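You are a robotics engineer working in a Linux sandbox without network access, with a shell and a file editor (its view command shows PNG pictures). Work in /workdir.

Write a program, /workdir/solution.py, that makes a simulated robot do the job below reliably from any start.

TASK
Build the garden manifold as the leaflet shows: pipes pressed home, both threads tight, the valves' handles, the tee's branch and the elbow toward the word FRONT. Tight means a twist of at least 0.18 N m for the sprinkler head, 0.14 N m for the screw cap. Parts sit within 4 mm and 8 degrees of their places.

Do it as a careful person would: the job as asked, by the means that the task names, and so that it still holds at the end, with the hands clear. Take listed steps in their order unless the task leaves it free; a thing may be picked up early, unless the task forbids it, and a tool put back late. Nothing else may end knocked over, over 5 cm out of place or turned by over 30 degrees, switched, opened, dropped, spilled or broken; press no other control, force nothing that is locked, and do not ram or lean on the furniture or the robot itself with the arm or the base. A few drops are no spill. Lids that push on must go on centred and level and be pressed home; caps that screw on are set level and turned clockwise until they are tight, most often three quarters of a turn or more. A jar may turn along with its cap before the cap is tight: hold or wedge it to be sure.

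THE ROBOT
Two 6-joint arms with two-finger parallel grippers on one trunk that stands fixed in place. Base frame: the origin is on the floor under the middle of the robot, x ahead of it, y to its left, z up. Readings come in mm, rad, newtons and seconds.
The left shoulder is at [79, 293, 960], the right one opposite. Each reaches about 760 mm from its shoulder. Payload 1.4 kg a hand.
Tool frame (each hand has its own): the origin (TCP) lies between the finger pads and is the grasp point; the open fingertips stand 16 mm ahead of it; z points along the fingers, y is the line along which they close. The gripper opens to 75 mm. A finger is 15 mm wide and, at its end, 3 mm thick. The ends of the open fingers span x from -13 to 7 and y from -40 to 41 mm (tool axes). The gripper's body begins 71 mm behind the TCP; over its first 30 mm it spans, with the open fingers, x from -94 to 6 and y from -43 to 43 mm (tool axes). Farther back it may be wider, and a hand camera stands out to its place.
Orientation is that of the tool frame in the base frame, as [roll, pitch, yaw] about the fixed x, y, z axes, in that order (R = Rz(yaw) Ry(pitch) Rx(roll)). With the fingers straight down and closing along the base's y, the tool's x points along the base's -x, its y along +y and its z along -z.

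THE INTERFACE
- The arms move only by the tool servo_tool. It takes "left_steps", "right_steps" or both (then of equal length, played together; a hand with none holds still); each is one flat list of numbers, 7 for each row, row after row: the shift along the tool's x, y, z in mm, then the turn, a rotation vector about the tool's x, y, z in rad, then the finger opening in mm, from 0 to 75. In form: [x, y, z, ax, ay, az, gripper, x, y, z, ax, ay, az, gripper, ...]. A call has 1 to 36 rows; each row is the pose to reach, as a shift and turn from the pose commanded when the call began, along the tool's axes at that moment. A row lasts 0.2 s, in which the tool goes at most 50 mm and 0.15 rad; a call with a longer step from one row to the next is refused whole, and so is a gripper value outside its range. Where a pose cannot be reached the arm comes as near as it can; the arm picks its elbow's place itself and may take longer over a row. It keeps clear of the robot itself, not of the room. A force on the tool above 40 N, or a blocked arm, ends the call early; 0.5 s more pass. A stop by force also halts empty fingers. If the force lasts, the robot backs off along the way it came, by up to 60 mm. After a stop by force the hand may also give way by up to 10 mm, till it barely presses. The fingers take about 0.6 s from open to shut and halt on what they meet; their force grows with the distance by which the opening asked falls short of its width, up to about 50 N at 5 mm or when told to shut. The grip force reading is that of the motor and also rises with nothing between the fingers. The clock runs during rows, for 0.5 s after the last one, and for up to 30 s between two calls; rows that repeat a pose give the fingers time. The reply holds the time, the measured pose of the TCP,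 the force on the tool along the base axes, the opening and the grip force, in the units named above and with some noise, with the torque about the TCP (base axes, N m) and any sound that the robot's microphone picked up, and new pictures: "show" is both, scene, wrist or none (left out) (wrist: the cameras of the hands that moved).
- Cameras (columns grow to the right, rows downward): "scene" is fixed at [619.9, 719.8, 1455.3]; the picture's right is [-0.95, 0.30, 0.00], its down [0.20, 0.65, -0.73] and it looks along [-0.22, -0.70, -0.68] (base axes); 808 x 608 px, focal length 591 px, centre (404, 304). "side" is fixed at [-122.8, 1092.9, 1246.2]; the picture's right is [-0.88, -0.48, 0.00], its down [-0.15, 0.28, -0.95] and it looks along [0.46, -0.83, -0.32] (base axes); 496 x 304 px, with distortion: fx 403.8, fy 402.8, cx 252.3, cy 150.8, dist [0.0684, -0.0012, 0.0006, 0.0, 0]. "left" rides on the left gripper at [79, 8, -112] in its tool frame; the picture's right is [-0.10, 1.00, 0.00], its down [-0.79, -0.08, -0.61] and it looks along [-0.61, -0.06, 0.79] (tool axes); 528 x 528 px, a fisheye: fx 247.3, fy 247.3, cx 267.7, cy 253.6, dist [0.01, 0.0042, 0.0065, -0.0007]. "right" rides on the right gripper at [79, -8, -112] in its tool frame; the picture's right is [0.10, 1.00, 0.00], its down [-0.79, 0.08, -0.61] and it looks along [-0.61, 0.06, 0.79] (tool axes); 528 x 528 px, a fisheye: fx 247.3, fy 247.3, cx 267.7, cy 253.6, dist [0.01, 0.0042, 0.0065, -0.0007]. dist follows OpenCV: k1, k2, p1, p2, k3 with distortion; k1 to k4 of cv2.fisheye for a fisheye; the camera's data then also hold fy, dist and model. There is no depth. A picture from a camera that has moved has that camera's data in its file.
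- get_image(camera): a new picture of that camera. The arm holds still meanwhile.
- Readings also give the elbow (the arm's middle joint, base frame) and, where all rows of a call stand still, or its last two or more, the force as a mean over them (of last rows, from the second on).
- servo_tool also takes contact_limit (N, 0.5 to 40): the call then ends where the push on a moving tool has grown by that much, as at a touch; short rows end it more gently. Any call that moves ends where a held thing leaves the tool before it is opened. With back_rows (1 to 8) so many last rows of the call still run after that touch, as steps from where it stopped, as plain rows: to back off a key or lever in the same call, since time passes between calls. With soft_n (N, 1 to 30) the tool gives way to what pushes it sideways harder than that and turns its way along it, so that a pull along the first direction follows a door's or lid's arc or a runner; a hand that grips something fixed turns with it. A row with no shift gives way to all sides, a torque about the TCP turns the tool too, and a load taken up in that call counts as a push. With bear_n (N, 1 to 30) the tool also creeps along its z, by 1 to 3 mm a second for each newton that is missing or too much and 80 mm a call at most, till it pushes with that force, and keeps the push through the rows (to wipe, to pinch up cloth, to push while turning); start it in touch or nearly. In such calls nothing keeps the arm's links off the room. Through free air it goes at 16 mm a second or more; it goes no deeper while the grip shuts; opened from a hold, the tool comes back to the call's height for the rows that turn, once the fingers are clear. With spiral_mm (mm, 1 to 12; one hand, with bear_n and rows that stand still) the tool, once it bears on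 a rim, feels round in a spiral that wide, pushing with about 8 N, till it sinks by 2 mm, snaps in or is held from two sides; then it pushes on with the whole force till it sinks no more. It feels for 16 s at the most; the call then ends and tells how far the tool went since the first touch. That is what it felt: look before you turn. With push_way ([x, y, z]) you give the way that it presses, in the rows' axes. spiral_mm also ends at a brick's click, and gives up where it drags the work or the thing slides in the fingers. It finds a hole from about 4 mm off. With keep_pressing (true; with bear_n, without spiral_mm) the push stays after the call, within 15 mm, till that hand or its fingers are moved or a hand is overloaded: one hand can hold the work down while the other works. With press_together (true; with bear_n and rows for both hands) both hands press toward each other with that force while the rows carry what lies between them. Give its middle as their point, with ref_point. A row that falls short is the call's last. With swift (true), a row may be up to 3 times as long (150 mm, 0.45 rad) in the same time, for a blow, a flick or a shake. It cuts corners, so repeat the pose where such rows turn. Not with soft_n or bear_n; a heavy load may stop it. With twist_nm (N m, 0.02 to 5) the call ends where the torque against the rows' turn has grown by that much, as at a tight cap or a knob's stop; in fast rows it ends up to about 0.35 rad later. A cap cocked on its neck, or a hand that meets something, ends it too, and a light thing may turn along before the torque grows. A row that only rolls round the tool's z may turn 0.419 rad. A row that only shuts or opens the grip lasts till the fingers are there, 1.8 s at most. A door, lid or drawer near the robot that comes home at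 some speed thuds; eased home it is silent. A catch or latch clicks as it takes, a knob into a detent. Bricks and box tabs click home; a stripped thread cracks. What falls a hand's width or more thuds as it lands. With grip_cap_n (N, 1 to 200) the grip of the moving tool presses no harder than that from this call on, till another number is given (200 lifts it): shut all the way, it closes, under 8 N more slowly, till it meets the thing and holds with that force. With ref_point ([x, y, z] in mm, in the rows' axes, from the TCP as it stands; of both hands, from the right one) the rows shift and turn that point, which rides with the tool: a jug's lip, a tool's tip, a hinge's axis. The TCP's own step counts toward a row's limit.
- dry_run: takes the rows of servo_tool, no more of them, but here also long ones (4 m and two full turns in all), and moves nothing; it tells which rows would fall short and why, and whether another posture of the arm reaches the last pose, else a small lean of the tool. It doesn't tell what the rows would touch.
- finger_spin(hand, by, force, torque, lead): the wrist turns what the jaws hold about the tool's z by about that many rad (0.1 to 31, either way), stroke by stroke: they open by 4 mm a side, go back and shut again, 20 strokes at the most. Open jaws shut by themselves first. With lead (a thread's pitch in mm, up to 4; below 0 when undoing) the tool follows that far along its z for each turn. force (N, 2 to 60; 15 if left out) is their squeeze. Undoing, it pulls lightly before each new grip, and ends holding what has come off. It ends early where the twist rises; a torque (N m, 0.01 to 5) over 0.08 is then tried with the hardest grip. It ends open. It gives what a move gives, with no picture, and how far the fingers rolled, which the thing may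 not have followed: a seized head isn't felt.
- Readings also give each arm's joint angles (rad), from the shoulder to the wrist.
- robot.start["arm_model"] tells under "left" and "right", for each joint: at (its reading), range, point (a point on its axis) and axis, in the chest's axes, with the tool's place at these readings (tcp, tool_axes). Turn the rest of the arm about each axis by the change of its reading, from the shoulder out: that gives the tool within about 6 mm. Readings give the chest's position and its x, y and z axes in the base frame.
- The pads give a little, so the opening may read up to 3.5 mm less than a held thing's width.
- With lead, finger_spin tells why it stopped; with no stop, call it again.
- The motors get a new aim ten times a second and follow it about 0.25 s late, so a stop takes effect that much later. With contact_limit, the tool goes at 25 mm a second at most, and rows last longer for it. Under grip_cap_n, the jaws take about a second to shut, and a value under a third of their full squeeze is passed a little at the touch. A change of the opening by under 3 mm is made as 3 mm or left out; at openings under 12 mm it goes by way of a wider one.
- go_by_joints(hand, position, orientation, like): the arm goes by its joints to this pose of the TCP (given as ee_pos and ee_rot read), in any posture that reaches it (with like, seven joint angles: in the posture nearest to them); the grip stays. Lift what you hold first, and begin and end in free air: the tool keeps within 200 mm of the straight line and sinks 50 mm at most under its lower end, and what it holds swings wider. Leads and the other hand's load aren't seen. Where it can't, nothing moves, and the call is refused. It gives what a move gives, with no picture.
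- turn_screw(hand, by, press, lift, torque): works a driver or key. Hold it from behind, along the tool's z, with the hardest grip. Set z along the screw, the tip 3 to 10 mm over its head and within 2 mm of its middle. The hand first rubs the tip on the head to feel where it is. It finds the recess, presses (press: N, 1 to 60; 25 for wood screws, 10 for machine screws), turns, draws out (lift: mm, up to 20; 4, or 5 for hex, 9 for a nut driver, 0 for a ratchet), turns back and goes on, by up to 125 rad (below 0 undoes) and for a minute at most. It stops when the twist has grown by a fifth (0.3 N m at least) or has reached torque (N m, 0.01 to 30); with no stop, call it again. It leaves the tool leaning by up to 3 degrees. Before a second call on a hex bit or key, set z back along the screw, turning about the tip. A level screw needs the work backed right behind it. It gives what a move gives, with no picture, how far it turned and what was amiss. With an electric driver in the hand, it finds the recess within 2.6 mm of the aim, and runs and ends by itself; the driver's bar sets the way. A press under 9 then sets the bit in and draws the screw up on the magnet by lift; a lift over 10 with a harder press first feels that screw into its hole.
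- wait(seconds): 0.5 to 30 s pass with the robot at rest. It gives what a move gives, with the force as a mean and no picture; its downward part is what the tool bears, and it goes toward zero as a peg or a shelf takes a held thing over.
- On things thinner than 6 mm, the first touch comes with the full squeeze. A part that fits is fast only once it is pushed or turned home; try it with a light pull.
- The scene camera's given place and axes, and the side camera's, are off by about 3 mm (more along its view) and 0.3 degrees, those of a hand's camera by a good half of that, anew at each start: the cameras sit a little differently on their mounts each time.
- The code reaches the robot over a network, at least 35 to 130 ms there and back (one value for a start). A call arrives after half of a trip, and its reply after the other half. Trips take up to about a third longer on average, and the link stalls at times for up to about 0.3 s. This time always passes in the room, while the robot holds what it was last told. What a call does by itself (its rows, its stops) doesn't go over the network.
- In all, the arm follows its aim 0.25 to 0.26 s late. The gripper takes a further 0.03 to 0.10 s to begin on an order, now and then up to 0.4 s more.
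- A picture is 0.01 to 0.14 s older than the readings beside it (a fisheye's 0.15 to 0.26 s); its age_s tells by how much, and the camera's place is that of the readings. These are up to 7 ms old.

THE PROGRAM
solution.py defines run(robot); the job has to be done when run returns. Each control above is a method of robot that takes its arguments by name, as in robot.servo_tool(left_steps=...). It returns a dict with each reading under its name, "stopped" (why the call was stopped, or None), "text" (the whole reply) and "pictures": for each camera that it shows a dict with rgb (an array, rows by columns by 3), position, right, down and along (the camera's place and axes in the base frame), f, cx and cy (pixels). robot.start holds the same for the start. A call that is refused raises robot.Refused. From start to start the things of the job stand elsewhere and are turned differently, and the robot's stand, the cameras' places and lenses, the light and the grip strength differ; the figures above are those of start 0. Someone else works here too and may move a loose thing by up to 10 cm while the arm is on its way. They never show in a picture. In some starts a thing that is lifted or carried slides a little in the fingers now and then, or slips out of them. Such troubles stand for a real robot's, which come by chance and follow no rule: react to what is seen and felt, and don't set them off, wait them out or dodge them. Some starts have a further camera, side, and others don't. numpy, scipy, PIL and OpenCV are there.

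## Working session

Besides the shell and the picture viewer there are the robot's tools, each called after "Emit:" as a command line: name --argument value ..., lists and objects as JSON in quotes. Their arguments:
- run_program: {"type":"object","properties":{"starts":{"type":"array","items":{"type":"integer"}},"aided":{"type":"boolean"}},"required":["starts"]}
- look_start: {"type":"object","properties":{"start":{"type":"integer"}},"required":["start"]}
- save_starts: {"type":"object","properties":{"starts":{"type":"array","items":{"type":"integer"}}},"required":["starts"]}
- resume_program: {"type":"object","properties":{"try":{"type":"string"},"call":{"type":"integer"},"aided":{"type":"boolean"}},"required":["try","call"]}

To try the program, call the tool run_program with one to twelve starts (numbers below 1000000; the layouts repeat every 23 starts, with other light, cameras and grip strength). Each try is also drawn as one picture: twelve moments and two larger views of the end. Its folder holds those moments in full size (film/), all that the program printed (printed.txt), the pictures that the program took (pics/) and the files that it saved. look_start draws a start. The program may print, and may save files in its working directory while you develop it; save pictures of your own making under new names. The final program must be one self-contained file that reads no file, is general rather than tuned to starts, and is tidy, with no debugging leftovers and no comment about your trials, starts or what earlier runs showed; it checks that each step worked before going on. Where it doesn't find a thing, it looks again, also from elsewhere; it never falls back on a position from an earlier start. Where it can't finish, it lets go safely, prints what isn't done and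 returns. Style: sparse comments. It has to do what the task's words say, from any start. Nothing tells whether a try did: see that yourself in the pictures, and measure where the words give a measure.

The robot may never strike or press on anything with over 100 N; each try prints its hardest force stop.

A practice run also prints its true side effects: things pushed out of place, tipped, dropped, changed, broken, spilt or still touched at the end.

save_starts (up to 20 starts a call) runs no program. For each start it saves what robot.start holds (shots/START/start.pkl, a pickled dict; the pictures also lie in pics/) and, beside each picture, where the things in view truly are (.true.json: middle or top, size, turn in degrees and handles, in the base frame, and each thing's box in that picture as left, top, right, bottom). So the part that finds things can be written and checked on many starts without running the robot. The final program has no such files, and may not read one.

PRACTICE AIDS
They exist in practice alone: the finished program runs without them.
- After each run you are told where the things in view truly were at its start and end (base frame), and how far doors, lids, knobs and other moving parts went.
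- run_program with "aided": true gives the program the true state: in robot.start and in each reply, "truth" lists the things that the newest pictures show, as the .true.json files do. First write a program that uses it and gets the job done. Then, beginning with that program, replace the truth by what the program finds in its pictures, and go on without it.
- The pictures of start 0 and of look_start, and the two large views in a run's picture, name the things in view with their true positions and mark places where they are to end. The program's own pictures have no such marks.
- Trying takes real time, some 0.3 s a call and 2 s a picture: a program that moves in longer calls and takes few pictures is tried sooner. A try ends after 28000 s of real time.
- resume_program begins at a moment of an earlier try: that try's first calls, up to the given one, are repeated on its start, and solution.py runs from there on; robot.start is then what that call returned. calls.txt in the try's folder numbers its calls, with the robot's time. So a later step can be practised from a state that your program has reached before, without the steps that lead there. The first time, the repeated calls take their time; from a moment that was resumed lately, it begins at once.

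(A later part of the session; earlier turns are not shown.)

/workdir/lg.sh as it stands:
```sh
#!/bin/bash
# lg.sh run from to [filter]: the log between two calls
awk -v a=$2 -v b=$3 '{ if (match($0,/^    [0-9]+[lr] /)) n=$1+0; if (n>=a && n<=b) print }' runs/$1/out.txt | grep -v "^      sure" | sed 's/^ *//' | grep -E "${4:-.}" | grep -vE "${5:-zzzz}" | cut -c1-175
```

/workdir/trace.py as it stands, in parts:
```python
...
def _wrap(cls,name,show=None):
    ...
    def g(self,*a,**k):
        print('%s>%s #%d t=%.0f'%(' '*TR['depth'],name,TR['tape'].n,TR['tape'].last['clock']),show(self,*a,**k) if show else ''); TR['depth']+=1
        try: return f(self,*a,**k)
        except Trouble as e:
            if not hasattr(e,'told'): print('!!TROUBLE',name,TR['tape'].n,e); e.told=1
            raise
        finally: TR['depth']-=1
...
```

Emit:
run_program --starts '[103,108,110,92,95,112,114,106,97,100]' --aided true

```text
start 103: the program ran to its end; ended at 3349 s after 965 calls; force stops 0; side effects: none; picture: runs/029_start103/film.png
truly, at the start (base frame, mm): manifold header middle [573.0, 5.0, 767.0], turned -88.0 degrees; threaded adaptor middle [473.0, -206.0, 743.0], turned 11.0 degrees; rubber washer middle [427.0, -306.0, 738.0], turned -90.0 degrees; blue-handled stop valve middle [602.0, -306.0, 768.0], turned -90.0 degrees; red-handled stop valve middle [602.0, -361.0, 768.0], turned -90.0 degrees; banded tee middle [598.0, -416.0, 768.0], turned -90.0 degrees; hose tail middle [519.0, -333.0, 756.0], turned -90.0 degrees; spout elbow middle [504.0, -388.0, 756.0], turned -90.0 degrees; stop end middle [519.0, -443.0, 744.0], turned -90.0 degrees; long pipe middle [614.0, 362.0, 786.0], turned -94.0 degrees; short pipe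 middle [551.0, 367.0, 769.0], turned -94.0 degrees; short pipe middle [534.0, 300.0, 740.0], turned 99.0 degrees; long pipe middle [577.0, 301.0, 786.0], turned -94.0 degrees; sprinkler head middle [435.0, -375.0, 744.0], turned 15.0 degrees; screw cap middle [460.0, -451.0, 738.0], turned -130.0 degrees; stub pipe middle [425.0, 375.0, 760.0], turned -94.0 degrees
truly, at the end (base frame, mm): manifold header middle [570.0, 5.0, 767.0], turned -89.0 degrees; threaded adaptor middle [565.0, 175.0, 885.0], turned 75.0 degrees; rubber washer middle [485.0, -138.0, 721.0], turned -163.0 degrees; blue-handled stop valve middle [559.0, 89.0, 866.0], turned -88.0 degrees; red-handled stop valve middle [577.0, -345.0, 746.0], turned -110.0 degrees; banded tee middle [558.0, -80.0, 901.0], turned -90.0 degrees; hose tail middle [568.0, 90.0, 947.0], turned -5.0 degrees; spout elbow middle [503.0, -391.0, 755.0], turned -90.0 degrees; stop end middle [572.0, -80.0, 969.0], turned -102.0 degrees; long pipe middle [572.0, -80.0, 828.0], turned -168.0 degrees; short pipe middle [567.0, 90.0, 810.0], turned -123.0 degrees; short pipe middle [570.0, 5.0, 810.0], turned -138.0 degrees; long pipe middle [565.0, 175.0, 828.0], turned -82.0 degrees; sprinkler head middle [436.0, -377.0, 744.0], turned 43.0 degrees; screw cap middle [574.0, -165.0, 811.0], turned -115.0 degrees; stub pipe middle [571.0, -80.0, 947.0], turned -138.0 degrees
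troubles [('red valve', 12), ('washer', 12)] skipped ['red valve', 'washer'] open ['red valve', 'washer', 'sprinkler head', 'stub pipe', 'elbow']

start 108: the program ran to its end; ended at 55 s after 10 calls; force stops 0; side effects: none; picture: runs/029_start108/film.png
truly, at the start (base frame, mm): manifold header middle [570.0, 10.0, 767.0], turned -90.0 degrees; threaded adaptor middle [460.0, -191.0, 743.0], turned 162.0 degrees; rubber washer middle [427.0, -306.0, 738.0], turned -90.0 degrees; blue-handled stop valve middle [602.0, -306.0, 768.0], turned -90.0 degrees; red-handled stop valve middle [602.0, -361.0, 768.0], turned -90.0 degrees; banded tee middle [598.0, -416.0, 768.0], turned -90.0 degrees; hose tail middle [519.0, -333.0, 756.0], turned -90.0 degrees; spout elbow middle [493.0, -421.0, 742.0], turned 113.0 degrees; stop end middle [567.0, -461.0, 744.0], turned 81.0 degrees; long pipe middle [590.0, 375.0, 786.0], turned -87.0 degrees; short pipe middle [512.0, 389.0, 740.0], turned -36.0 degrees; short pipe middle [498.0, 306.0, 769.0], turned -87.0 degrees; long pipe middle [561.0, 309.0, 786.0], turned -87.0 degrees; sprinkler head middle [427.0, -361.0, 751.0], turned -90.0 degrees; screw cap middle [417.0, -465.0, 738.0], turned 69.0 degrees; stub pipe middle [402.0, 365.0, 760.0], turned -87.0 degrees
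truly, at the end (base frame, mm): manifold header middle [570.0, 10.0, 767.0], turned -90.0 degrees; threaded adaptor middle [460.0, -191.0, 743.0], turned 162.0 degrees; rubber washer middle [427.0, -306.0, 738.0], turned -90.0 degrees; blue-handled stop valve middle [602.0, -306.0, 768.0], turned -90.0 degrees; red-handled stop valve middle [602.0, -361.0, 768.0], turned -90.0 degrees; banded tee middle [598.0, -416.0, 768.0], turned -90.0 degrees; hose tail middle [519.0, -333.0, 756.0], turned -90.0 degrees; spout elbow middle [493.0, -421.0, 742.0], turned 113.0 degrees; stop end middle [567.0, -461.0, 744.0], turned 81.0 degrees; long pipe middle [590.0, 375.0, 786.0], turned -87.0 degrees; short pipe middle [512.0, 389.0, 740.0], turned -36.0 degrees; short pipe middle [498.0, 306.0, 769.0], turned -87.0 degrees; long pipe middle [561.0, 309.0, 786.0], turned -87.0 degrees; sprinkler head middle [427.0, -361.0, 751.0], turned -90.0 degrees; screw cap middle [417.0, -465.0, 738.0], turned 69.0 degrees; stub pipe middle [402.0, 365.0, 760.0], turned -87.0 degrees
troubles None skipped None open None

start 110: the program ran to its end; ended at 2481 s after 1078 calls; force stops 0; side effects: none; picture: runs/029_start110/film.png
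truly, at the start (base frame, mm): manifold header middle [540.0, 16.0, 767.0], turned -90.0 degrees; threaded adaptor middle [489.0, -259.0, 752.0], turned -42.0 degrees; rubber washer middle [427.0, -306.0, 738.0], turned -90.0 degrees; blue-handled stop valve middle [602.0, -306.0, 768.0], turned -90.0 degrees; red-handled stop valve middle [602.0, -361.0, 768.0], turned -90.0 degrees; banded tee middle [598.0, -416.0, 768.0], turned -90.0 degrees; hose tail middle [519.0, -333.0, 756.0], turned -90.0 degrees; spout elbow middle [504.0, -388.0, 756.0], turned -90.0 degrees; stop end middle [466.0, -431.0, 744.0], turned -163.0 degrees; long pipe middle [609.0, 362.0, 786.0], turned -90.0 degrees; short pipe middle [546.0, 362.0, 769.0], turned -90.0 degrees; short pipe middle [513.0, 298.0, 769.0], turned -90.0 degrees; long pipe middle [576.0, 298.0, 786.0], turned -90.0 degrees; sprinkler head middle [427.0, -361.0, 751.0], turned -90.0 degrees; screw cap middle [383.0, -448.0, 736.0], turned -142.0 degrees; stub pipe middle [401.0, 353.0, 740.0], turned -158.0 degrees
truly, at the end (base frame, mm): manifold header middle [563.0, 5.0, 767.0], turned -97.0 degrees; threaded adaptor middle [584.0, 174.0, 885.0], turned -4.0 degrees; blue-handled stop valve middle [565.0, 91.0, 866.0], turned -101.0 degrees; red-handled stop valve middle [554.0, 6.0, 866.0], turned -98.0 degrees; banded tee middle [540.0, -79.0, 901.0], turned -93.0 degrees; hose tail middle [573.0, 89.0, 947.0], turned 7.0 degrees; spout elbow middle [550.0, 7.0, 946.0], turned -99.0 degrees; stop end middle [553.0, -80.0, 969.0], turned -124.0 degrees; long pipe middle [553.0, -80.0, 828.0], turned -138.0 degrees; short pipe middle [563.0, 5.0, 810.0], turned -129.0 degrees; short pipe middle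 [574.0, 89.0, 810.0], turned -106.0 degrees; long pipe middle [584.0, 174.0, 828.0], turned -101.0 degrees; sprinkler head middle [584.0, 174.0, 920.0], turned 39.0 degrees; screw cap middle [543.0, -164.0, 811.0], turned -15.0 degrees; stub pipe middle [553.0, -80.0, 947.0], turned 150.0 degrees; stub pipe middle [563.0, 5.0, 912.0], turned -123.0 degrees
troubles [('washer', 2), ('sprinkler head', 1)] skipped None open []

start 92: the program ran to its end; ended at 2596 s after 919 calls; force stops 0; side effects: none; picture: runs/029_start92/film.png
truly, at the start (base frame, mm): manifold header middle [564.0, 48.0, 767.0], turned -90.0 degrees; threaded adaptor middle [486.0, -223.0, 752.0], turned -66.0 degrees; rubber washer middle [427.0, -255.0, 738.0], turned -90.0 degrees; blue-handled stop valve middle [602.0, -255.0, 768.0], turned -90.0 degrees; red-handled stop valve middle [602.0, -310.0, 768.0], turned -90.0 degrees; banded tee middle [611.0, -382.0, 768.0], turned 145.0 degrees; hose tail middle [519.0, -283.0, 756.0], turned -90.0 degrees; spout elbow middle [504.0, -338.0, 756.0], turned -90.0 degrees; stop end middle [466.0, -448.0, 733.0], turned 1.0 degrees; long pipe middle [594.0, 411.0, 786.0], turned -92.0 degrees; short pipe middle [531.0, 413.0, 769.0], turned -92.0 degrees; short pipe middle [480.0, 337.0, 740.0], turned 29.0 degrees; long pipe middle [559.0, 348.0, 786.0], turned -92.0 degrees; sprinkler head middle [427.0, -310.0, 751.0], turned -90.0 degrees; screw cap middle [522.0, -427.0, 736.0], turned 167.0 degrees; stub pipe middle [405.0, 416.0, 760.0], turned -92.0 degrees
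truly, at the end (base frame, mm): manifold header middle [556.0, 49.0, 767.0], turned -92.0 degrees; threaded adaptor middle [562.0, 219.0, 885.0], turned -32.0 degrees; rubber washer middle [471.0, 202.0, 721.0], turned -76.0 degrees; blue-handled stop valve middle [550.0, 134.0, 866.0], turned -90.0 degrees; red-handled stop valve middle [547.0, 49.0, 866.0], turned -89.0 degrees; banded tee middle [539.0, -35.0, 900.0], turned -91.0 degrees; hose tail middle [559.0, 134.0, 947.0], turned -96.0 degrees; spout elbow middle [427.0, -165.0, 734.0], turned 43.0 degrees; stop end middle [550.0, -35.0, 970.0], turned 54.0 degrees; long pipe middle [553.0, -36.0, 828.0], turned -132.0 degrees; short pipe middle [559.0, 134.0, 810.0], turned -118.0 degrees; short pipe middle [556.0, 49.0, 810.0], turned -118.0 degrees; long pipe middle [562.0, 219.0, 828.0], turned -86.0 degrees; sprinkler head middle [468.0, -276.0, 751.0], turned -90.0 degrees; screw cap middle [550.0, -121.0, 811.0], turned -122.0 degrees; stub pipe middle [559.0, 134.0, 912.0], turned -153.0 degrees
troubles [('short pipe', 1), ('washer', 12), ('stub pipe', 1), ('elbow', 12)] skipped ['washer', 'elbow'] open ['washer', 'sprinkler head', 'elbow']

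start 95: the program ran to its end; ended at 2217 s after 986 calls; force stops 0; side effects: none; picture: runs/029_start95/film.png
truly, at the start (base frame, mm): manifold header middle [516.0, 11.0, 767.0], turned -93.0 degrees; threaded adaptor middle [362.0, -138.0, 738.0], turned -157.0 degrees; rubber washer middle [377.0, -306.0, 738.0], turned -90.0 degrees; blue-handled stop valve middle [552.0, -306.0, 768.0], turned -90.0 degrees; red-handled stop valve middle [552.0, -361.0, 768.0], turned -90.0 degrees; banded tee middle [548.0, -416.0, 768.0], turned -90.0 degrees; hose tail middle [422.0, -343.0, 756.0], turned 11.0 degrees; spout elbow middle [489.0, -381.0, 755.0], turned -58.0 degrees; stop end middle [442.0, -467.0, 744.0], turned 8.0 degrees; long pipe middle [567.0, 379.0, 786.0], turned -84.0 degrees; short pipe middle [494.0, 357.0, 740.0], turned 63.0 degrees; short pipe middle [478.0, 305.0, 769.0], turned -84.0 degrees; long pipe middle [541.0, 312.0, 786.0], turned -84.0 degrees; sprinkler head middle [377.0, -361.0, 751.0], turned -90.0 degrees; screw cap middle [342.0, -413.0, 738.0], turned 78.0 degrees; stub pipe middle [379.0, 360.0, 760.0], turned -84.0 degrees
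truly, at the end (base frame, mm): manifold header middle [516.0, 9.0, 767.0], turned -93.0 degrees; threaded adaptor middle [526.0, 179.0, 885.0], turned 154.0 degrees; rubber washer middle [526.0, 179.0, 896.0], turned -101.0 degrees; blue-handled stop valve middle [512.0, 95.0, 866.0], turned -94.0 degrees; red-handled stop valve middle [507.0, 10.0, 866.0], turned -95.0 degrees; banded tee middle [498.0, -75.0, 901.0], turned -93.0 degrees; hose tail middle [521.0, 94.0, 947.0], turned 65.0 degrees; spout elbow middle [502.0, 10.0, 946.0], turned -93.0 degrees; stop end middle [511.0, -76.0, 969.0], turned 34.0 degrees; long pipe middle [511.0, -76.0, 828.0], turned -123.0 degrees; short pipe middle [516.0, 9.0, 810.0], turned 135.0 degrees; short pipe middle [521.0, 94.0, 810.0], turned -111.0 degrees; long pipe middle [526.0, 179.0, 828.0], turned -90.0 degrees; sprinkler head middle [526.0, 179.0, 920.0], turned -5.0 degrees; screw cap middle [506.0, -161.0, 811.0], turned 148.0 degrees; stub pipe middle [511.0, -76.0, 947.0], turned -89.0 degrees
troubles [] skipped None open []

start 112: the program ran to its end; ended at 2415 s after 843 calls; force stops 0; side effects: none; picture: runs/029_start112/film.png
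truly, at the start (base frame, mm): manifold header middle [497.0, 10.0, 767.0], turned -88.0 degrees; threaded adaptor middle [358.0, -252.0, 752.0], turned -14.0 degrees; rubber washer middle [377.0, -306.0, 738.0], turned -90.0 degrees; blue-handled stop valve middle [552.0, -306.0, 768.0], turned -90.0 degrees; red-handled stop valve middle [552.0, -361.0, 768.0], turned -90.0 degrees; banded tee middle [548.0, -416.0, 768.0], turned -90.0 degrees; hose tail middle [439.0, -299.0, 756.0], turned 66.0 degrees; spout elbow middle [454.0, -388.0, 756.0], turned -90.0 degrees; stop end middle [469.0, -443.0, 744.0], turned -90.0 degrees; long pipe middle [561.0, 356.0, 786.0], turned -92.0 degrees; short pipe middle [498.0, 357.0, 769.0], turned -92.0 degrees; short pipe middle [463.0, 294.0, 769.0], turned -92.0 degrees; long pipe middle [526.0, 292.0, 786.0], turned -92.0 degrees; sprinkler head middle [396.0, -370.0, 744.0], turned -3.0 degrees; screw cap middle [354.0, -450.0, 738.0], turned 118.0 degrees; stub pipe middle [372.0, 361.0, 760.0], turned -92.0 degrees
truly, at the end (base frame, mm): manifold header middle [498.0, 10.0, 767.0], turned -88.0 degrees; threaded adaptor middle [491.0, 180.0, 885.0], turned 17.0 degrees; rubber washer middle [374.0, -308.0, 738.0], turned -112.0 degrees; blue-handled stop valve middle [486.0, 95.0, 866.0], turned -90.0 degrees; red-handled stop valve middle [489.0, 9.0, 866.0], turned -86.0 degrees; banded tee middle [487.0, -76.0, 901.0], turned -86.0 degrees; hose tail middle [495.0, 95.0, 947.0], turned 115.0 degrees; spout elbow middle [484.0, 10.0, 946.0], turned -88.0 degrees; stop end middle [501.0, -75.0, 969.0], turned -32.0 degrees; long pipe middle [501.0, -75.0, 828.0], turned -143.0 degrees; short pipe middle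 [498.0, 10.0, 810.0], turned -126.0 degrees; short pipe middle [495.0, 95.0, 810.0], turned -112.0 degrees; long pipe middle [492.0, 180.0, 828.0], turned -81.0 degrees; sprinkler head middle [397.0, -370.0, 744.0], turned 48.0 degrees; screw cap middle [504.0, -160.0, 811.0], turned -167.0 degrees; stub pipe middle [495.0, 95.0, 912.0], turned -136.0 degrees
troubles [('washer', 12)] skipped ['washer'] open ['washer', 'sprinkler head']

start 114: the program ran to its end; ended at 2755 s after 940 calls; force stops 0; side effects: none; picture: runs/029_start114/film.png
truly, at the start (base frame, mm): manifold header middle [506.0, 5.0, 767.0], turned -84.0 degrees; threaded adaptor middle [354.0, -201.0, 743.0], turned 5.0 degrees; rubber washer middle [377.0, -306.0, 738.0], turned -90.0 degrees; blue-handled stop valve middle [552.0, -306.0, 768.0], turned -90.0 degrees; red-handled stop valve middle [552.0, -361.0, 768.0], turned -90.0 degrees; banded tee middle [556.0, -427.0, 768.0], turned 139.0 degrees; hose tail middle [469.0, -333.0, 756.0], turned -90.0 degrees; spout elbow middle [454.0, -388.0, 756.0], turned -90.0 degrees; stop end middle [469.0, -443.0, 744.0], turned -90.0 degrees; long pipe middle [561.0, 356.0, 786.0], turned -97.0 degrees; short pipe middle [499.0, 364.0, 769.0], turned -97.0 degrees; short pipe middle [458.0, 305.0, 769.0], turned -97.0 degrees; long pipe middle [521.0, 297.0, 786.0], turned -97.0 degrees; sprinkler head middle [377.0, -361.0, 751.0], turned -90.0 degrees; screw cap middle [414.0, -481.0, 735.0], turned 91.0 degrees; stub pipe middle [374.0, 379.0, 760.0], turned -97.0 degrees
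truly, at the end (base frame, mm): manifold header middle [504.0, 4.0, 767.0], turned -84.0 degrees; threaded adaptor middle [486.0, 173.0, 885.0], turned -72.0 degrees; rubber washer middle [486.0, 173.0, 896.0], turned -70.0 degrees; blue-handled stop valve middle [486.0, 88.0, 866.0], turned -83.0 degrees; red-handled stop valve middle [495.0, 3.0, 866.0], turned -87.0 degrees; banded tee middle [499.0, -81.0, 901.0], turned -85.0 degrees; hose tail middle [495.0, 89.0, 947.0], turned -11.0 degrees; spout elbow middle [507.0, -9.0, 946.0], turned 15.0 degrees; stop end middle [512.0, -81.0, 969.0], turned -42.0 degrees; long pipe middle [512.0, -80.0, 828.0], turned -142.0 degrees; short pipe middle [504.0, 4.0, 810.0], turned -135.0 degrees; short pipe middle [495.0, 89.0, 810.0], turned -105.0 degrees; long pipe middle [486.0, 173.0, 828.0], turned -85.0 degrees; sprinkler head middle [486.0, 173.0, 925.0], turned -153.0 degrees; screw cap middle [521.0, -165.0, 811.0], turned -170.0 degrees; stub pipe middle [512.0, -80.0, 947.0], turned 179.0 degrees
troubles [('adaptor', 4), ('washer', 4), ('sprinkler head', 12), ('elbow', 12)] skipped ['sprinkler head', 'elbow'] open ['sprinkler head', 'elbow']

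start 106: the program ran to its end; ended at 2024 s after 826 calls; force stops 0; side effects: none; picture: runs/029_start106/film.png
truly, at the start (base frame, mm): manifold header middle [520.0, -40.0, 767.0], turned -90.0 degrees; threaded adaptor middle [414.0, -252.0, 743.0], turned -154.0 degrees; rubber washer middle [377.0, -356.0, 738.0], turned -90.0 degrees; blue-handled stop valve middle [552.0, -356.0, 768.0], turned -90.0 degrees; red-handled stop valve middle [552.0, -411.0, 768.0], turned -90.0 degrees; banded tee middle [548.0, -466.0, 768.0], turned -90.0 degrees; hose tail middle [491.0, -366.0, 756.0], turned -20.0 degrees; spout elbow middle [454.0, -438.0, 756.0], turned -90.0 degrees; stop end middle [430.0, -484.0, 744.0], turned -94.0 degrees; long pipe middle [541.0, 325.0, 786.0], turned -84.0 degrees; short pipe middle [478.0, 318.0, 769.0], turned -84.0 degrees; short pipe middle [451.0, 251.0, 769.0], turned -84.0 degrees; long pipe middle [514.0, 258.0, 786.0], turned -84.0 degrees; sprinkler head middle [377.0, -411.0, 751.0], turned -90.0 degrees; screw cap middle [365.0, -504.0, 738.0], turned 60.0 degrees; stub pipe middle [352.0, 306.0, 760.0], turned -84.0 degrees
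truly, at the end (base frame, mm): manifold header middle [520.0, -41.0, 767.0], turned -89.0 degrees; threaded adaptor middle [518.0, 129.0, 885.0], turned -108.0 degrees; rubber washer middle [517.0, 130.0, 896.0], turned -41.0 degrees; blue-handled stop valve middle [510.0, 44.0, 866.0], turned -90.0 degrees; red-handled stop valve middle [511.0, -41.0, 866.0], turned -89.0 degrees; banded tee middle [508.0, -126.0, 901.0], turned -90.0 degrees; hose tail middle [492.0, -366.0, 756.0], turned -20.0 degrees; spout elbow middle [454.0, -438.0, 756.0], turned -90.0 degrees; stop end middle [431.0, -484.0, 744.0], turned -94.0 degrees; long pipe middle [521.0, -126.0, 828.0], turned -124.0 degrees; short pipe middle [520.0, -41.0, 810.0], turned -113.0 degrees; short pipe middle [519.0, 44.0, 810.0], turned -108.0 degrees; long pipe middle [518.0, 129.0, 828.0], turned -139.0 degrees; sprinkler head middle [518.0, 129.0, 925.0], turned -148.0 degrees; screw cap middle [523.0, -211.0, 811.0], turned 121.0 degrees; stub pipe middle [352.0, 306.0, 760.0], turned -84.0 degrees
troubles [('long pipe', 1), ('washer', 5), ('sprinkler head', 12), ('stub pipe', 12), ('stub pipe', 12), ('stub pipe', 12)] skipped ['sprinkler head', 'stub pipe', 'stub pipe', 'stub pipe'] open ['sprinkler head', 'stub pipe', 'stub pipe', 'stub pipe', 'hose tail', 'elbow', 'stop end']

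start 97: the program ran to its end; ended at 3153 s after 1203 calls; force stops 0; side effects: none; picture: runs/029_start97/film.png
truly, at the start (base frame, mm): manifold header middle [410.0, -53.0, 767.0], turned 110.0 degrees; threaded adaptor middle [419.0, -328.0, 752.0], turned -90.0 degrees; rubber washer middle [327.0, -356.0, 738.0], turned -90.0 degrees; blue-handled stop valve middle [521.0, -343.0, 768.0], turned -67.0 degrees; red-handled stop valve middle [502.0, -411.0, 768.0], turned -90.0 degrees; banded tee middle [498.0, -466.0, 768.0], turned -90.0 degrees; hose tail middle [419.0, -383.0, 756.0], turned -90.0 degrees; spout elbow middle [404.0, -438.0, 756.0], turned -90.0 degrees; stop end middle [360.0, -513.0, 744.0], turned -134.0 degrees; long pipe middle [529.0, 327.0, 786.0], turned -81.0 degrees; short pipe middle [466.0, 316.0, 769.0], turned -81.0 degrees; short pipe middle [458.0, 224.0, 740.0], turned 80.0 degrees; long pipe middle [507.0, 258.0, 786.0], turned -81.0 degrees; sprinkler head middle [327.0, -411.0, 751.0], turned -90.0 degrees; screw cap middle [437.0, -526.0, 737.0], turned -29.0 degrees; stub pipe middle [342.0, 296.0, 760.0], turned -81.0 degrees
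truly, at the end (base frame, mm): manifold header middle [407.0, -56.0, 767.0], turned 111.0 degrees; threaded adaptor middle [466.0, -215.0, 885.0], turned -130.0 degrees; rubber washer middle [300.0, -151.0, 721.0], turned 14.0 degrees; blue-handled stop valve middle [445.0, -132.0, 866.0], turned 110.0 degrees; red-handled stop valve middle [414.0, -51.0, 866.0], turned 126.0 degrees; banded tee middle [389.0, 29.0, 901.0], turned 112.0 degrees; hose tail middle [436.0, -135.0, 947.0], turned -114.0 degrees; spout elbow middle [420.0, -51.0, 946.0], turned 110.0 degrees; stop end middle [377.0, 24.0, 969.0], turned -51.0 degrees; long pipe middle [377.0, 24.0, 828.0], turned -121.0 degrees; short pipe middle [437.0, -135.0, 810.0], turned -120.0 degrees; short pipe middle [407.0, -56.0, 810.0], turned -140.0 degrees; long pipe middle [466.0, -215.0, 828.0], turned -121.0 degrees; sprinkler head middle [327.0, -411.0, 751.0], turned -90.0 degrees; screw cap middle [347.0, 103.0, 811.0], turned 123.0 degrees; stub pipe middle [377.0, 24.0, 947.0], turned -106.0 degrees
troubles [('red valve', 2), ('washer', 12), ('stub pipe', 2)] skipped ['washer'] open ['red valve', 'washer', 'sprinkler head']

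start 100: the program ran to its end; ended at 3701 s after 1148 calls; force stops 0; side effects: none; picture: runs/029_start100/film.png
truly, at the start (base frame, mm): manifold header middle [509.0, 115.0, 767.0], turned -95.0 degrees; threaded adaptor middle [378.0, -100.0, 743.0], turned -50.0 degrees; rubber washer middle [377.0, -206.0, 738.0], turned -90.0 degrees; blue-handled stop valve middle [552.0, -206.0, 768.0], turned -90.0 degrees; red-handled stop valve middle [552.0, -261.0, 768.0], turned -90.0 degrees; banded tee middle [548.0, -316.0, 768.0], turned -90.0 degrees; hose tail middle [469.0, -233.0, 756.0], turned -90.0 degrees; spout elbow middle [454.0, -288.0, 756.0], turned -90.0 degrees; stop end middle [365.0, -319.0, 744.0], turned 167.0 degrees; long pipe middle [544.0, 460.0, 786.0], turned -90.0 degrees; short pipe middle [481.0, 460.0, 769.0], turned -90.0 degrees; short pipe middle [448.0, 396.0, 769.0], turned -90.0 degrees; long pipe middle [511.0, 396.0, 786.0], turned -90.0 degrees; sprinkler head middle [377.0, -261.0, 751.0], turned -90.0 degrees; screw cap middle [404.0, -377.0, 736.0], turned -150.0 degrees; stub pipe middle [355.0, 459.0, 760.0], turned -90.0 degrees
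truly, at the end (base frame, mm): manifold header middle [508.0, 113.0, 767.0], turned -95.0 degrees; threaded adaptor middle [523.0, 283.0, 885.0], turned 25.0 degrees; rubber washer middle [452.0, -17.0, 739.0], turned -157.0 degrees; blue-handled stop valve middle [506.0, 199.0, 866.0], turned -95.0 degrees; red-handled stop valve middle [499.0, 114.0, 866.0], turned -95.0 degrees; banded tee middle [487.0, 30.0, 901.0], turned -95.0 degrees; hose tail middle [516.0, 198.0, 947.0], turned -42.0 degrees; spout elbow middle [495.0, 114.0, 946.0], turned -94.0 degrees; stop end middle [501.0, 29.0, 969.0], turned -138.0 degrees; long pipe middle [501.0, 29.0, 828.0], turned -132.0 degrees; short pipe middle [508.0, 113.0, 810.0], turned -117.0 degrees; short pipe middle [516.0, 198.0, 810.0], turned -104.0 degrees; long pipe middle [523.0, 283.0, 828.0], turned -81.0 degrees; sprinkler head middle [386.0, -276.0, 751.0], turned -86.0 degrees; screw cap middle [493.0, -56.0, 811.0], turned 3.0 degrees; stub pipe middle [515.0, 198.0, 912.0], turned -125.0 degrees
troubles [('screw cap', 1), ('washer', 12), ('elbow', 1), ('stop end', 1)] skipped ['washer'] open ['washer', 'sprinkler head']
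```

```bash
cd /workdir; for r in runs/029_*; do echo "== $r $(tail -1 $r/out.txt)"; grep -E "TROUBLE|Stopped|Traceback" $r/out.txt | sed 's/!!TROUBLE //' | awk '{k=$0; sub(/ [0-9]+ /," ",k); if (k==p) {n++} else {if (p!="") print l (n>1?" x" n:""); n=1; l=$0}; p=k} END {print l (n>1?" x" n:"")}'; done
```

```text
== runs/029_start100 END calls 1148 clock 3701.3 cpu 841 rss 493
reach_for 25 the screw cap is not where it was
enter 496 the washer is not seen between the fingers
seek 558 the washer was not found x7
reach_for 1010 the elbow is not where it was
reach_for 1054 the stop end is not where it was
== runs/029_start103 END calls 965 clock 3348.7 cpu 1103 rss 633
seek 445 the red valve was not found x5
install 610 no way to bring the red valve to its place
seat_washer 746 the washer has not gone over the thread
reach_for 787 no clear way for the left arm x3
install 820 the washer has not come along
== runs/029_start106 END calls 826 clock 2024.0 cpu 810 rss 469
enter 357 the long pipe does not go into its place
enter 700 the washer is not seen between the fingers
seat_washer 732 the washer is not seen between the fingers x2
leave 814 the right arm has fallen short x2
find_header 819 no clear way for the left arm x12
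reach_for 820 the right arm has fallen short
find_header 820 no clear way for the left arm x12
reach_for 821 the right arm has fallen short
find_header 821 no clear way for the left arm x12
reach_for 821 no clear way for the left arm
find_header 821 no clear way for the left arm x12
withdraw 826 no clear way for the left arm
Stopped: no clear way for the left arm.
== runs/029_start108 END calls 10 clock 54.8 cpu 34 rss 281
find_boards 8 the two boards were not found
Stopped: the two boards were not found.
== runs/029_start110 END calls 1078 clock 2480.6 cpu 520 rss 522
reach_for 495 the washer is not where it was
tighten 583 the right arm has fallen short
== runs/029_start112 END calls 843 clock 2414.6 cpu 653 rss 455
enter 509 the washer is not seen between the fingers x2
reach_for 583 the right hand has met something
reach_for 587 the washer is not where it was
install 637 the washer has not come along
== runs/029_start114 END calls 940 clock 2754.6 cpu 735 rss 500
reach_for 303 the adaptor is not where it was x2
enter 346 the left arm was stopped on its way
reach_for 548 no clear way for the left arm x2
tighten 623 the right arm has fallen short
find_header 625 no clear way for the left arm x12
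enter 764 the right arm was stopped on its way
reach_for 777 the elbow is not where it was
seek 806 the elbow was not found
regrip 860 no way to take hold of the elbow x9
== runs/029_start92 END calls 919 clock 2596.2 cpu 657 rss 498
reach_for 332 the left hand has met something
find_header 552 the header was not found x3
install 655 no way to bring the washer to its place
enter 687 the left arm was stopped on its way
install 836 no way to bring the elbow to its place
== runs/029_start95 END calls 986 clock 2216.8 cpu 529 rss 453

== runs/029_start97 END calls 1203 clock 3153.3 cpu 687 rss 457
grab 550 the right arm has fallen short
reach_for 620 the right arm has fallen short
install 716 the washer has not come along
grab 731 the fingers missed the stub pipe
reach_for 737 the stub pipe is not where it was
press_home 1060 the red valve does not stay in its place x2
Stopped: the parts do not stay in their places.
```

```bash
cd /workdir && for s in 100 106 112; do echo "=========== $s"; n=$(grep -m1 "== washer" runs/029_start$s/out.txt | sed 's/.*#\([0-9]*\).*/\1/'); ./lg.sh 029_start$s $n $((n+32)) . | head -60; done
```

```text
=========== 100
422l second_look<leave g75.0 F(-1 0 -1) Tz0.01 miss(-0.6 -0.0 -22.2) lean0.2 askew-0.0 s56 T(-0.5 0.4 0.2) t1 y-95.0 |76 T(1.1 -0.5 0.6) t0 y-95.0
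fitted tee True sure 45 miss (-0.4 0.0 -22.3) askew 0.1  T(-1.2 0.4 0.2) t1 y-95.0 |  T(1.1 -0.5 0.6) t0 y-95.0
>install #422 t=979 == washer
>grab #422 t=979 washer L at(373 -205 737) axis(0.0 0.0 1.0) tilt29 reach591 grip(-3 0 12) cost0.6 play16
>reach_for #422 t=979 
423r travel<park g42.0 F(2 -1 0) Tz0.02
424l travel<reach_for g47.1 F(0 -1 1) Tz-0.02 s57 T(2.5 0.2 -1.0) t0 y-90.0
425l _go2<reach_for g47.1 F(-2 3 1) Tz0.02 s43 T(2.4 0.2 -1.0) t0 y-90.0
426l _go2<close_in g47.1 F(-1 2 1) Tz0.00 s38 T(2.4 0.2 -1.1) t0 y-90.0
427l _go2<close_in g47.1 F(-1 3 1) Tz-0.02 s37 T(2.4 0.2 -1.1) t0 y-90.0
428l _go2<close_in g47.1 F(0 1 -1) Tz0.00 s42 T(2.4 0.2 -1.1) t0 y-90.0
429l touch<grab g46.9 F(0 -0 3) Tz-0.04
430l pinch<grasp g30.0 F(0 0 2) Tz0.05
431l pinch<grasp g30.0 F(1 1 2) Tz0.00
432l _go2<take g29.1 F(0 0 -0) Tz0.06
433l watch<take g29.1 F(-0 0 -0) Tz0.02 hand(2.5 0.5 4.8) s6 T(0.5 0.8 -32.5) t29 y-92.0
>regain #433 t=1004 
>recover #433 t=1004 
434l recover<install g45.1 F(-0 1 -1) Tz0.04
>seek #434 t=1005 
>search 434 ['washer'] [[242.0, -338.0], [512.0, -68.0]]
435r travel<try_view g75.0 F(2 -1 0) Tz0.00
436r travel<park g75.0 F(-0 1 -1) Tz0.00
437l travel<try_view g75.0 F(2 -2 0) Tz0.01
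438l travel<try_view g75.0 F(1 -2 0) Tz0.02
439l travel<park g75.0 F(1 0 1) Tz0.03
440r travel<try_view g75.0 F(1 -0 -0) Tz0.01
find washe(374 -202)23
441r travel<try_view g75.0 F(-0 0 0) Tz0.03
442r travel<try_view g75.0 F(0 0 -0) Tz-0.03
find washe(375 -201)29
searched 4s 442 missing [] washe(375 -201 739)(0.1 0.4 0.9)
>grab #442 t=1034 washer L at(375 -201 737) axis(0.1 0.4 0.9) tilt38 reach586 grip(-3 0 11) cost1.1 play16
>reach_for #442 t=1034 
443r travel<park g75.0 F(0 0 -0) Tz0.00
444l travel<reach_for g47.1 F(-0 1 -0) Tz-0.02 s48 T(2.1 -3.2 -0.4) t29 y-92.0
445l _go2<reach_for g47.1 F(-2 1 0) Tz-0.01 s34 T(2.1 -3.5 -0.2) t29 y-92.0
446l _go2<close_in g47.1 F(-1 2 1) Tz0.00 s27 T(2.0 -3.7 -0.2) t29 y-92.0
447l _go2<close_in g47.1 F(-2 3 0) Tz0.00 s28 T(2.0 -3.9 -0.2) t29 y-92.0
448l _go2<close_in g47.1 F(-2 1 1) Tz-0.03 s30 T(1.9 -3.1 -0.2) t29 y-92.0
449l touch<grab g47.1 F(-2 2 2) Tz0.02
450l pinch<grasp g29.1 F(-1 3 0) Tz0.01
451l pinch<grasp g29.1 F(-1 1 0) Tz0.00
452l _go2<take g29.1 F(0 0 -0) Tz0.01
453l watch<take g29.1 F(-1 0 -1) Tz0.04 hand(3.6 1.4 12.1) s15 T(0.8 -10.2 -26.6) t20 y-98.0
>regain #453 t=1060 
>recover #453 t=1060 
454l recover<install g45.1 F(2 -2 0) Tz0.00
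>seek #454 t=1061 
>search 454 ['washer'] [[241.0, -332.0], [511.0, -62.0]]
=========== 106
649l second_look<leave g75.1 F(0 0 1) Tz0.01 miss(-0.3 -0.0 -22.7) lean0.4 askew-0.8 s54 T(-1.2 1.3 1.1) t1 y-91.0 |67 T(0.2 1.3 0.8) t0 y-90.0
fitted tee True sure 32 miss (-0.3 -0.1 -22.7) askew -0.9  T(-1.9 1.4 0.8) t1 y-91.0 |  T(0.2 1.3 0.8) t0 y-90.0
>install #649 t=1397 == washer
>grab #649 t=1397 washer R at(376 -357 738) axis(0.0 0.0 1.0) tilt43 reach316 grip(-5 0 11) cost0.7 play16
>reach_for #649 t=1397 
650l travel<park g75.1 F(1 -0 -1) Tz-0.01
651r travel<reach_for g46.9 F(-0 2 1) Tz0.06 s56 T(-0.3 1.4 -1.1) t0 y-90.0
652r _go2<reach_for g46.9 F(-0 0 0) Tz-0.01 s56 T(-0.3 1.4 -1.1) t0 y-90.0
653r _go2<close_in g46.9 F(-1 0 1) Tz-0.01 s56 T(-0.3 1.3 -1.2) t0 y-90.0
654r _go2<close_in g46.9 F(-1 -0 -0) Tz0.04 s56 T(-0.2 1.3 -1.2) t0 y-90.0
655r _go2<close_in g46.9 F(1 -0 1) Tz0.00 s57 T(-0.2 1.2 -1.2) t0 y-90.0
656r touch<grab g46.9 F(-1 1 2) Tz0.01
657r pinch<grasp g29.2 F(-0 0 2) Tz0.01
658r pinch<grasp g29.2 F(-0 0 2) Tz0.03
659r _go2<take g28.9 F(-0 -0 -1) Tz0.00
660r watch<take g28.9 F(-0 -0 -2) Tz0.00 hand(3.6 0.2 1.0) s26 T(1.1 1.3 -34.5) t0 y-87.0
>regain #660 t=1425 
661r regain<watch g28.9 F(0 0 -1) Tz-0.05 hand(-19.5 -2.8 2.1) s52 T(-11.5 12.6 -50.6) t0 y-87.0
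>recover #661 t=1427 
>recover #661 t=1427 
>put_away #661 t=1427 
662r travel<lay_down g28.9 F(-1 -2 0) Tz-0.01
663r _go2<lay_down g28.9 F(-0 1 -0) Tz0.02
664r touch<lay_down g28.9 F(-1 0 4) Tz-0.02
665r let_go<lay_down g44.9 F(-1 0 2) Tz0.02
666r _go2<let_go g44.9 F(2 1 -0) Tz0.01
>search 666 ['washer'] [[320.0, -60.0], [440.0, 60.0]]
667r travel<try_view g75.1 F(1 0 -1) Tz0.05
668r travel<try_view g75.1 F(0 1 -1) Tz0.05
669r travel<park g75.1 F(0 0 -1) Tz-0.01
670l travel<try_view g75.1 F(-0 -0 2) Tz0.03
671l travel<try_view g75.1 F(-2 2 0) Tz0.01
find 
searched 2s 671 missing ['washer'] 
>seek #671 t=1460 
>search 671 ['washer'] [[245.0, -135.0], [515.0, 135.0]]
672l travel<park g75.1 F(1 0 1) Tz0.02
673r travel<try_view g75.1 F(1 -1 1) Tz0.00
674r travel<try_view g75.1 F(-1 -2 0) Tz0.05
675r travel<park g75.1 F(1 0 -1) Tz-0.02
676l travel<try_view g75.1 F(-0 1 1) Tz0.01
677l travel<try_view g75.1 F(-0 0 0) Tz0.01
find washe(519 -94)-1
678l travel<park g75.1 F(1 1 0) Tz0.06
679r travel<try_view g75.1 F(1 -0 0) Tz-0.02
find washe(521 -89)-3
searched 8s 679 missing ['washer'] 
>search 679 ['washer'] [[296.0, -596.0], [624.0, -237.0]]
680r travel<try_view g75.1 F(-1 1 -0) Tz0.00
681r travel<try_view g75.1 F(-2 1 -0) Tz0.06
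=========== 112
429l second_look<leave g75.0 F(-1 1 -0) Tz0.03 miss(-0.3 0.0 -22.1) lean0.5 askew0.2 s51 T(1.4 -0.0 0.7) t1 y-88.0 |72 T(3.0 -0.3 1.0) t0 y-88.0
fitted tee True sure 38 miss (-0.2 -0.1 -22.0) askew 0.1  T(0.7 0.1 0.3) t1 y-88.0 |  T(3.0 -0.3 1.0) t0 y-88.0
>install #429 t=1002 == washer
>grab #429 t=1002 washer L at(375 -306 737) axis(0.0 0.0 1.0) tilt52 reach677 grip(-7 0 10) cost1.6 play16
>reach_for #429 t=1002 
430r travel<park g42.0 F(1 -0 1) Tz-0.02
431l travel<reach_for g46.9 F(-1 2 0) Tz0.02 s47 T(1.6 0.7 -1.0) t0 y-90.0
432l _go2<reach_for g46.9 F(-1 2 -0) Tz-0.03 s34 T(1.7 0.8 -1.1) t0 y-90.0
433l _go2<close_in g46.9 F(-2 3 0) Tz-0.02 s29 T(1.7 0.8 -1.0) t0 y-90.0
434l touch<grab g46.9 F(-3 4 2) Tz0.00
435l pinch<grasp g29.2 F(-1 2 1) Tz0.02
436l pinch<grasp g29.1 F(-1 2 1) Tz0.02
437l _go2<take g28.9 F(1 -3 -1) Tz-0.02
438l watch<take g28.9 F(1 -2 -1) Tz0.03 hand(1.5 0.0 6.3) s6 T(0.6 0.0 -31.5) t0 y-88.0
>regain #438 t=1033 
>recover #438 t=1033 
439l recover<install g45.0 F(1 -2 -1) Tz-0.01
>seek #439 t=1035 
>search 439 ['washer'] [[240.0, -441.0], [510.0, -171.0]]
440l travel<try_view g75.0 F(1 -2 -1) Tz-0.02
441r travel<try_view g75.0 F(0 -0 1) Tz0.03
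443r travel<park g75.0 F(0 1 -0) Tz-0.01
444l travel<try_view g75.0 F(-2 2 -0) Tz0.01
445r travel<try_view g75.0 F(2 -0 -0) Tz-0.02
find washe(375 -306)32
searched 2s 445 missing [] washe(375 -306 738)
>grab #445 t=1051 washer R at(375 -306 737) axis(0.0 -0.0 1.0) tilt50 reach311 grip(-7 0 10) cost1.1 play16
>reach_for #445 t=1051 
446l travel<park g75.0 F(0 -0 -1) Tz0.01
447r travel<reach_for g46.9 F(-0 -1 1) Tz0.04 s56 T(-0.0 1.0 -0.6) t0 y-88.0
448r _go2<reach_for g46.9 F(0 0 0) Tz0.00 s56 T(-0.1 1.0 -0.6) t0 y-88.0
449r _go2<close_in g46.9 F(-0 -0 1) Tz0.00 s35 T(0.0 0.8 -0.7) t0 y-88.0
450r touch<grab g46.9 F(-1 -0 2) Tz-0.02
451r pinch<grasp g29.1 F(-2 0 2) Tz0.00
452r pinch<grasp g29.1 F(-1 0 2) Tz0.00
453r _go2<take g28.9 F(0 -0 -1) Tz0.02
454r watch<take g28.9 F(-1 0 -2) Tz0.00 hand(2.8 0.0 5.9) s14 T(4.0 3.2 -29.7) t0 y-90.0
>regain #454 t=1088 
>recover #454 t=1088 
455r recover<install g45.0 F(-1 -0 -1) Tz-0.01
>seek #455 t=1089 
>search 455 ['washer'] [[241.0, -441.0], [511.0, -171.0]]
456r travel<try_view g75.0 F(-2 1 1) Tz-0.04
457r travel<try_view g75.0 F(-2 0 -0) Tz-0.02
458r travel<try_view g75.0 F(-1 -0 -0) Tz-0.02
459r travel<try_view g75.0 F(1 -1 -1) Tz0.00
find washe(378 -304)21
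460r travel<try_view g75.0 F(1 0 -0) Tz0.00
461r travel<try_view g75.0 F(2 -0 0) Tz-0.01
find washe(378 -303)26
searched 4s 461 missing [] washe(378 -303 738)
>grab #461 t=1112 washer R at(378 -304 737) axis(0.0 0.0 1.0) tilt51 reach312 grip(-7 0 10) cost1.3 play16
>reach_for #461 t=1112 
```

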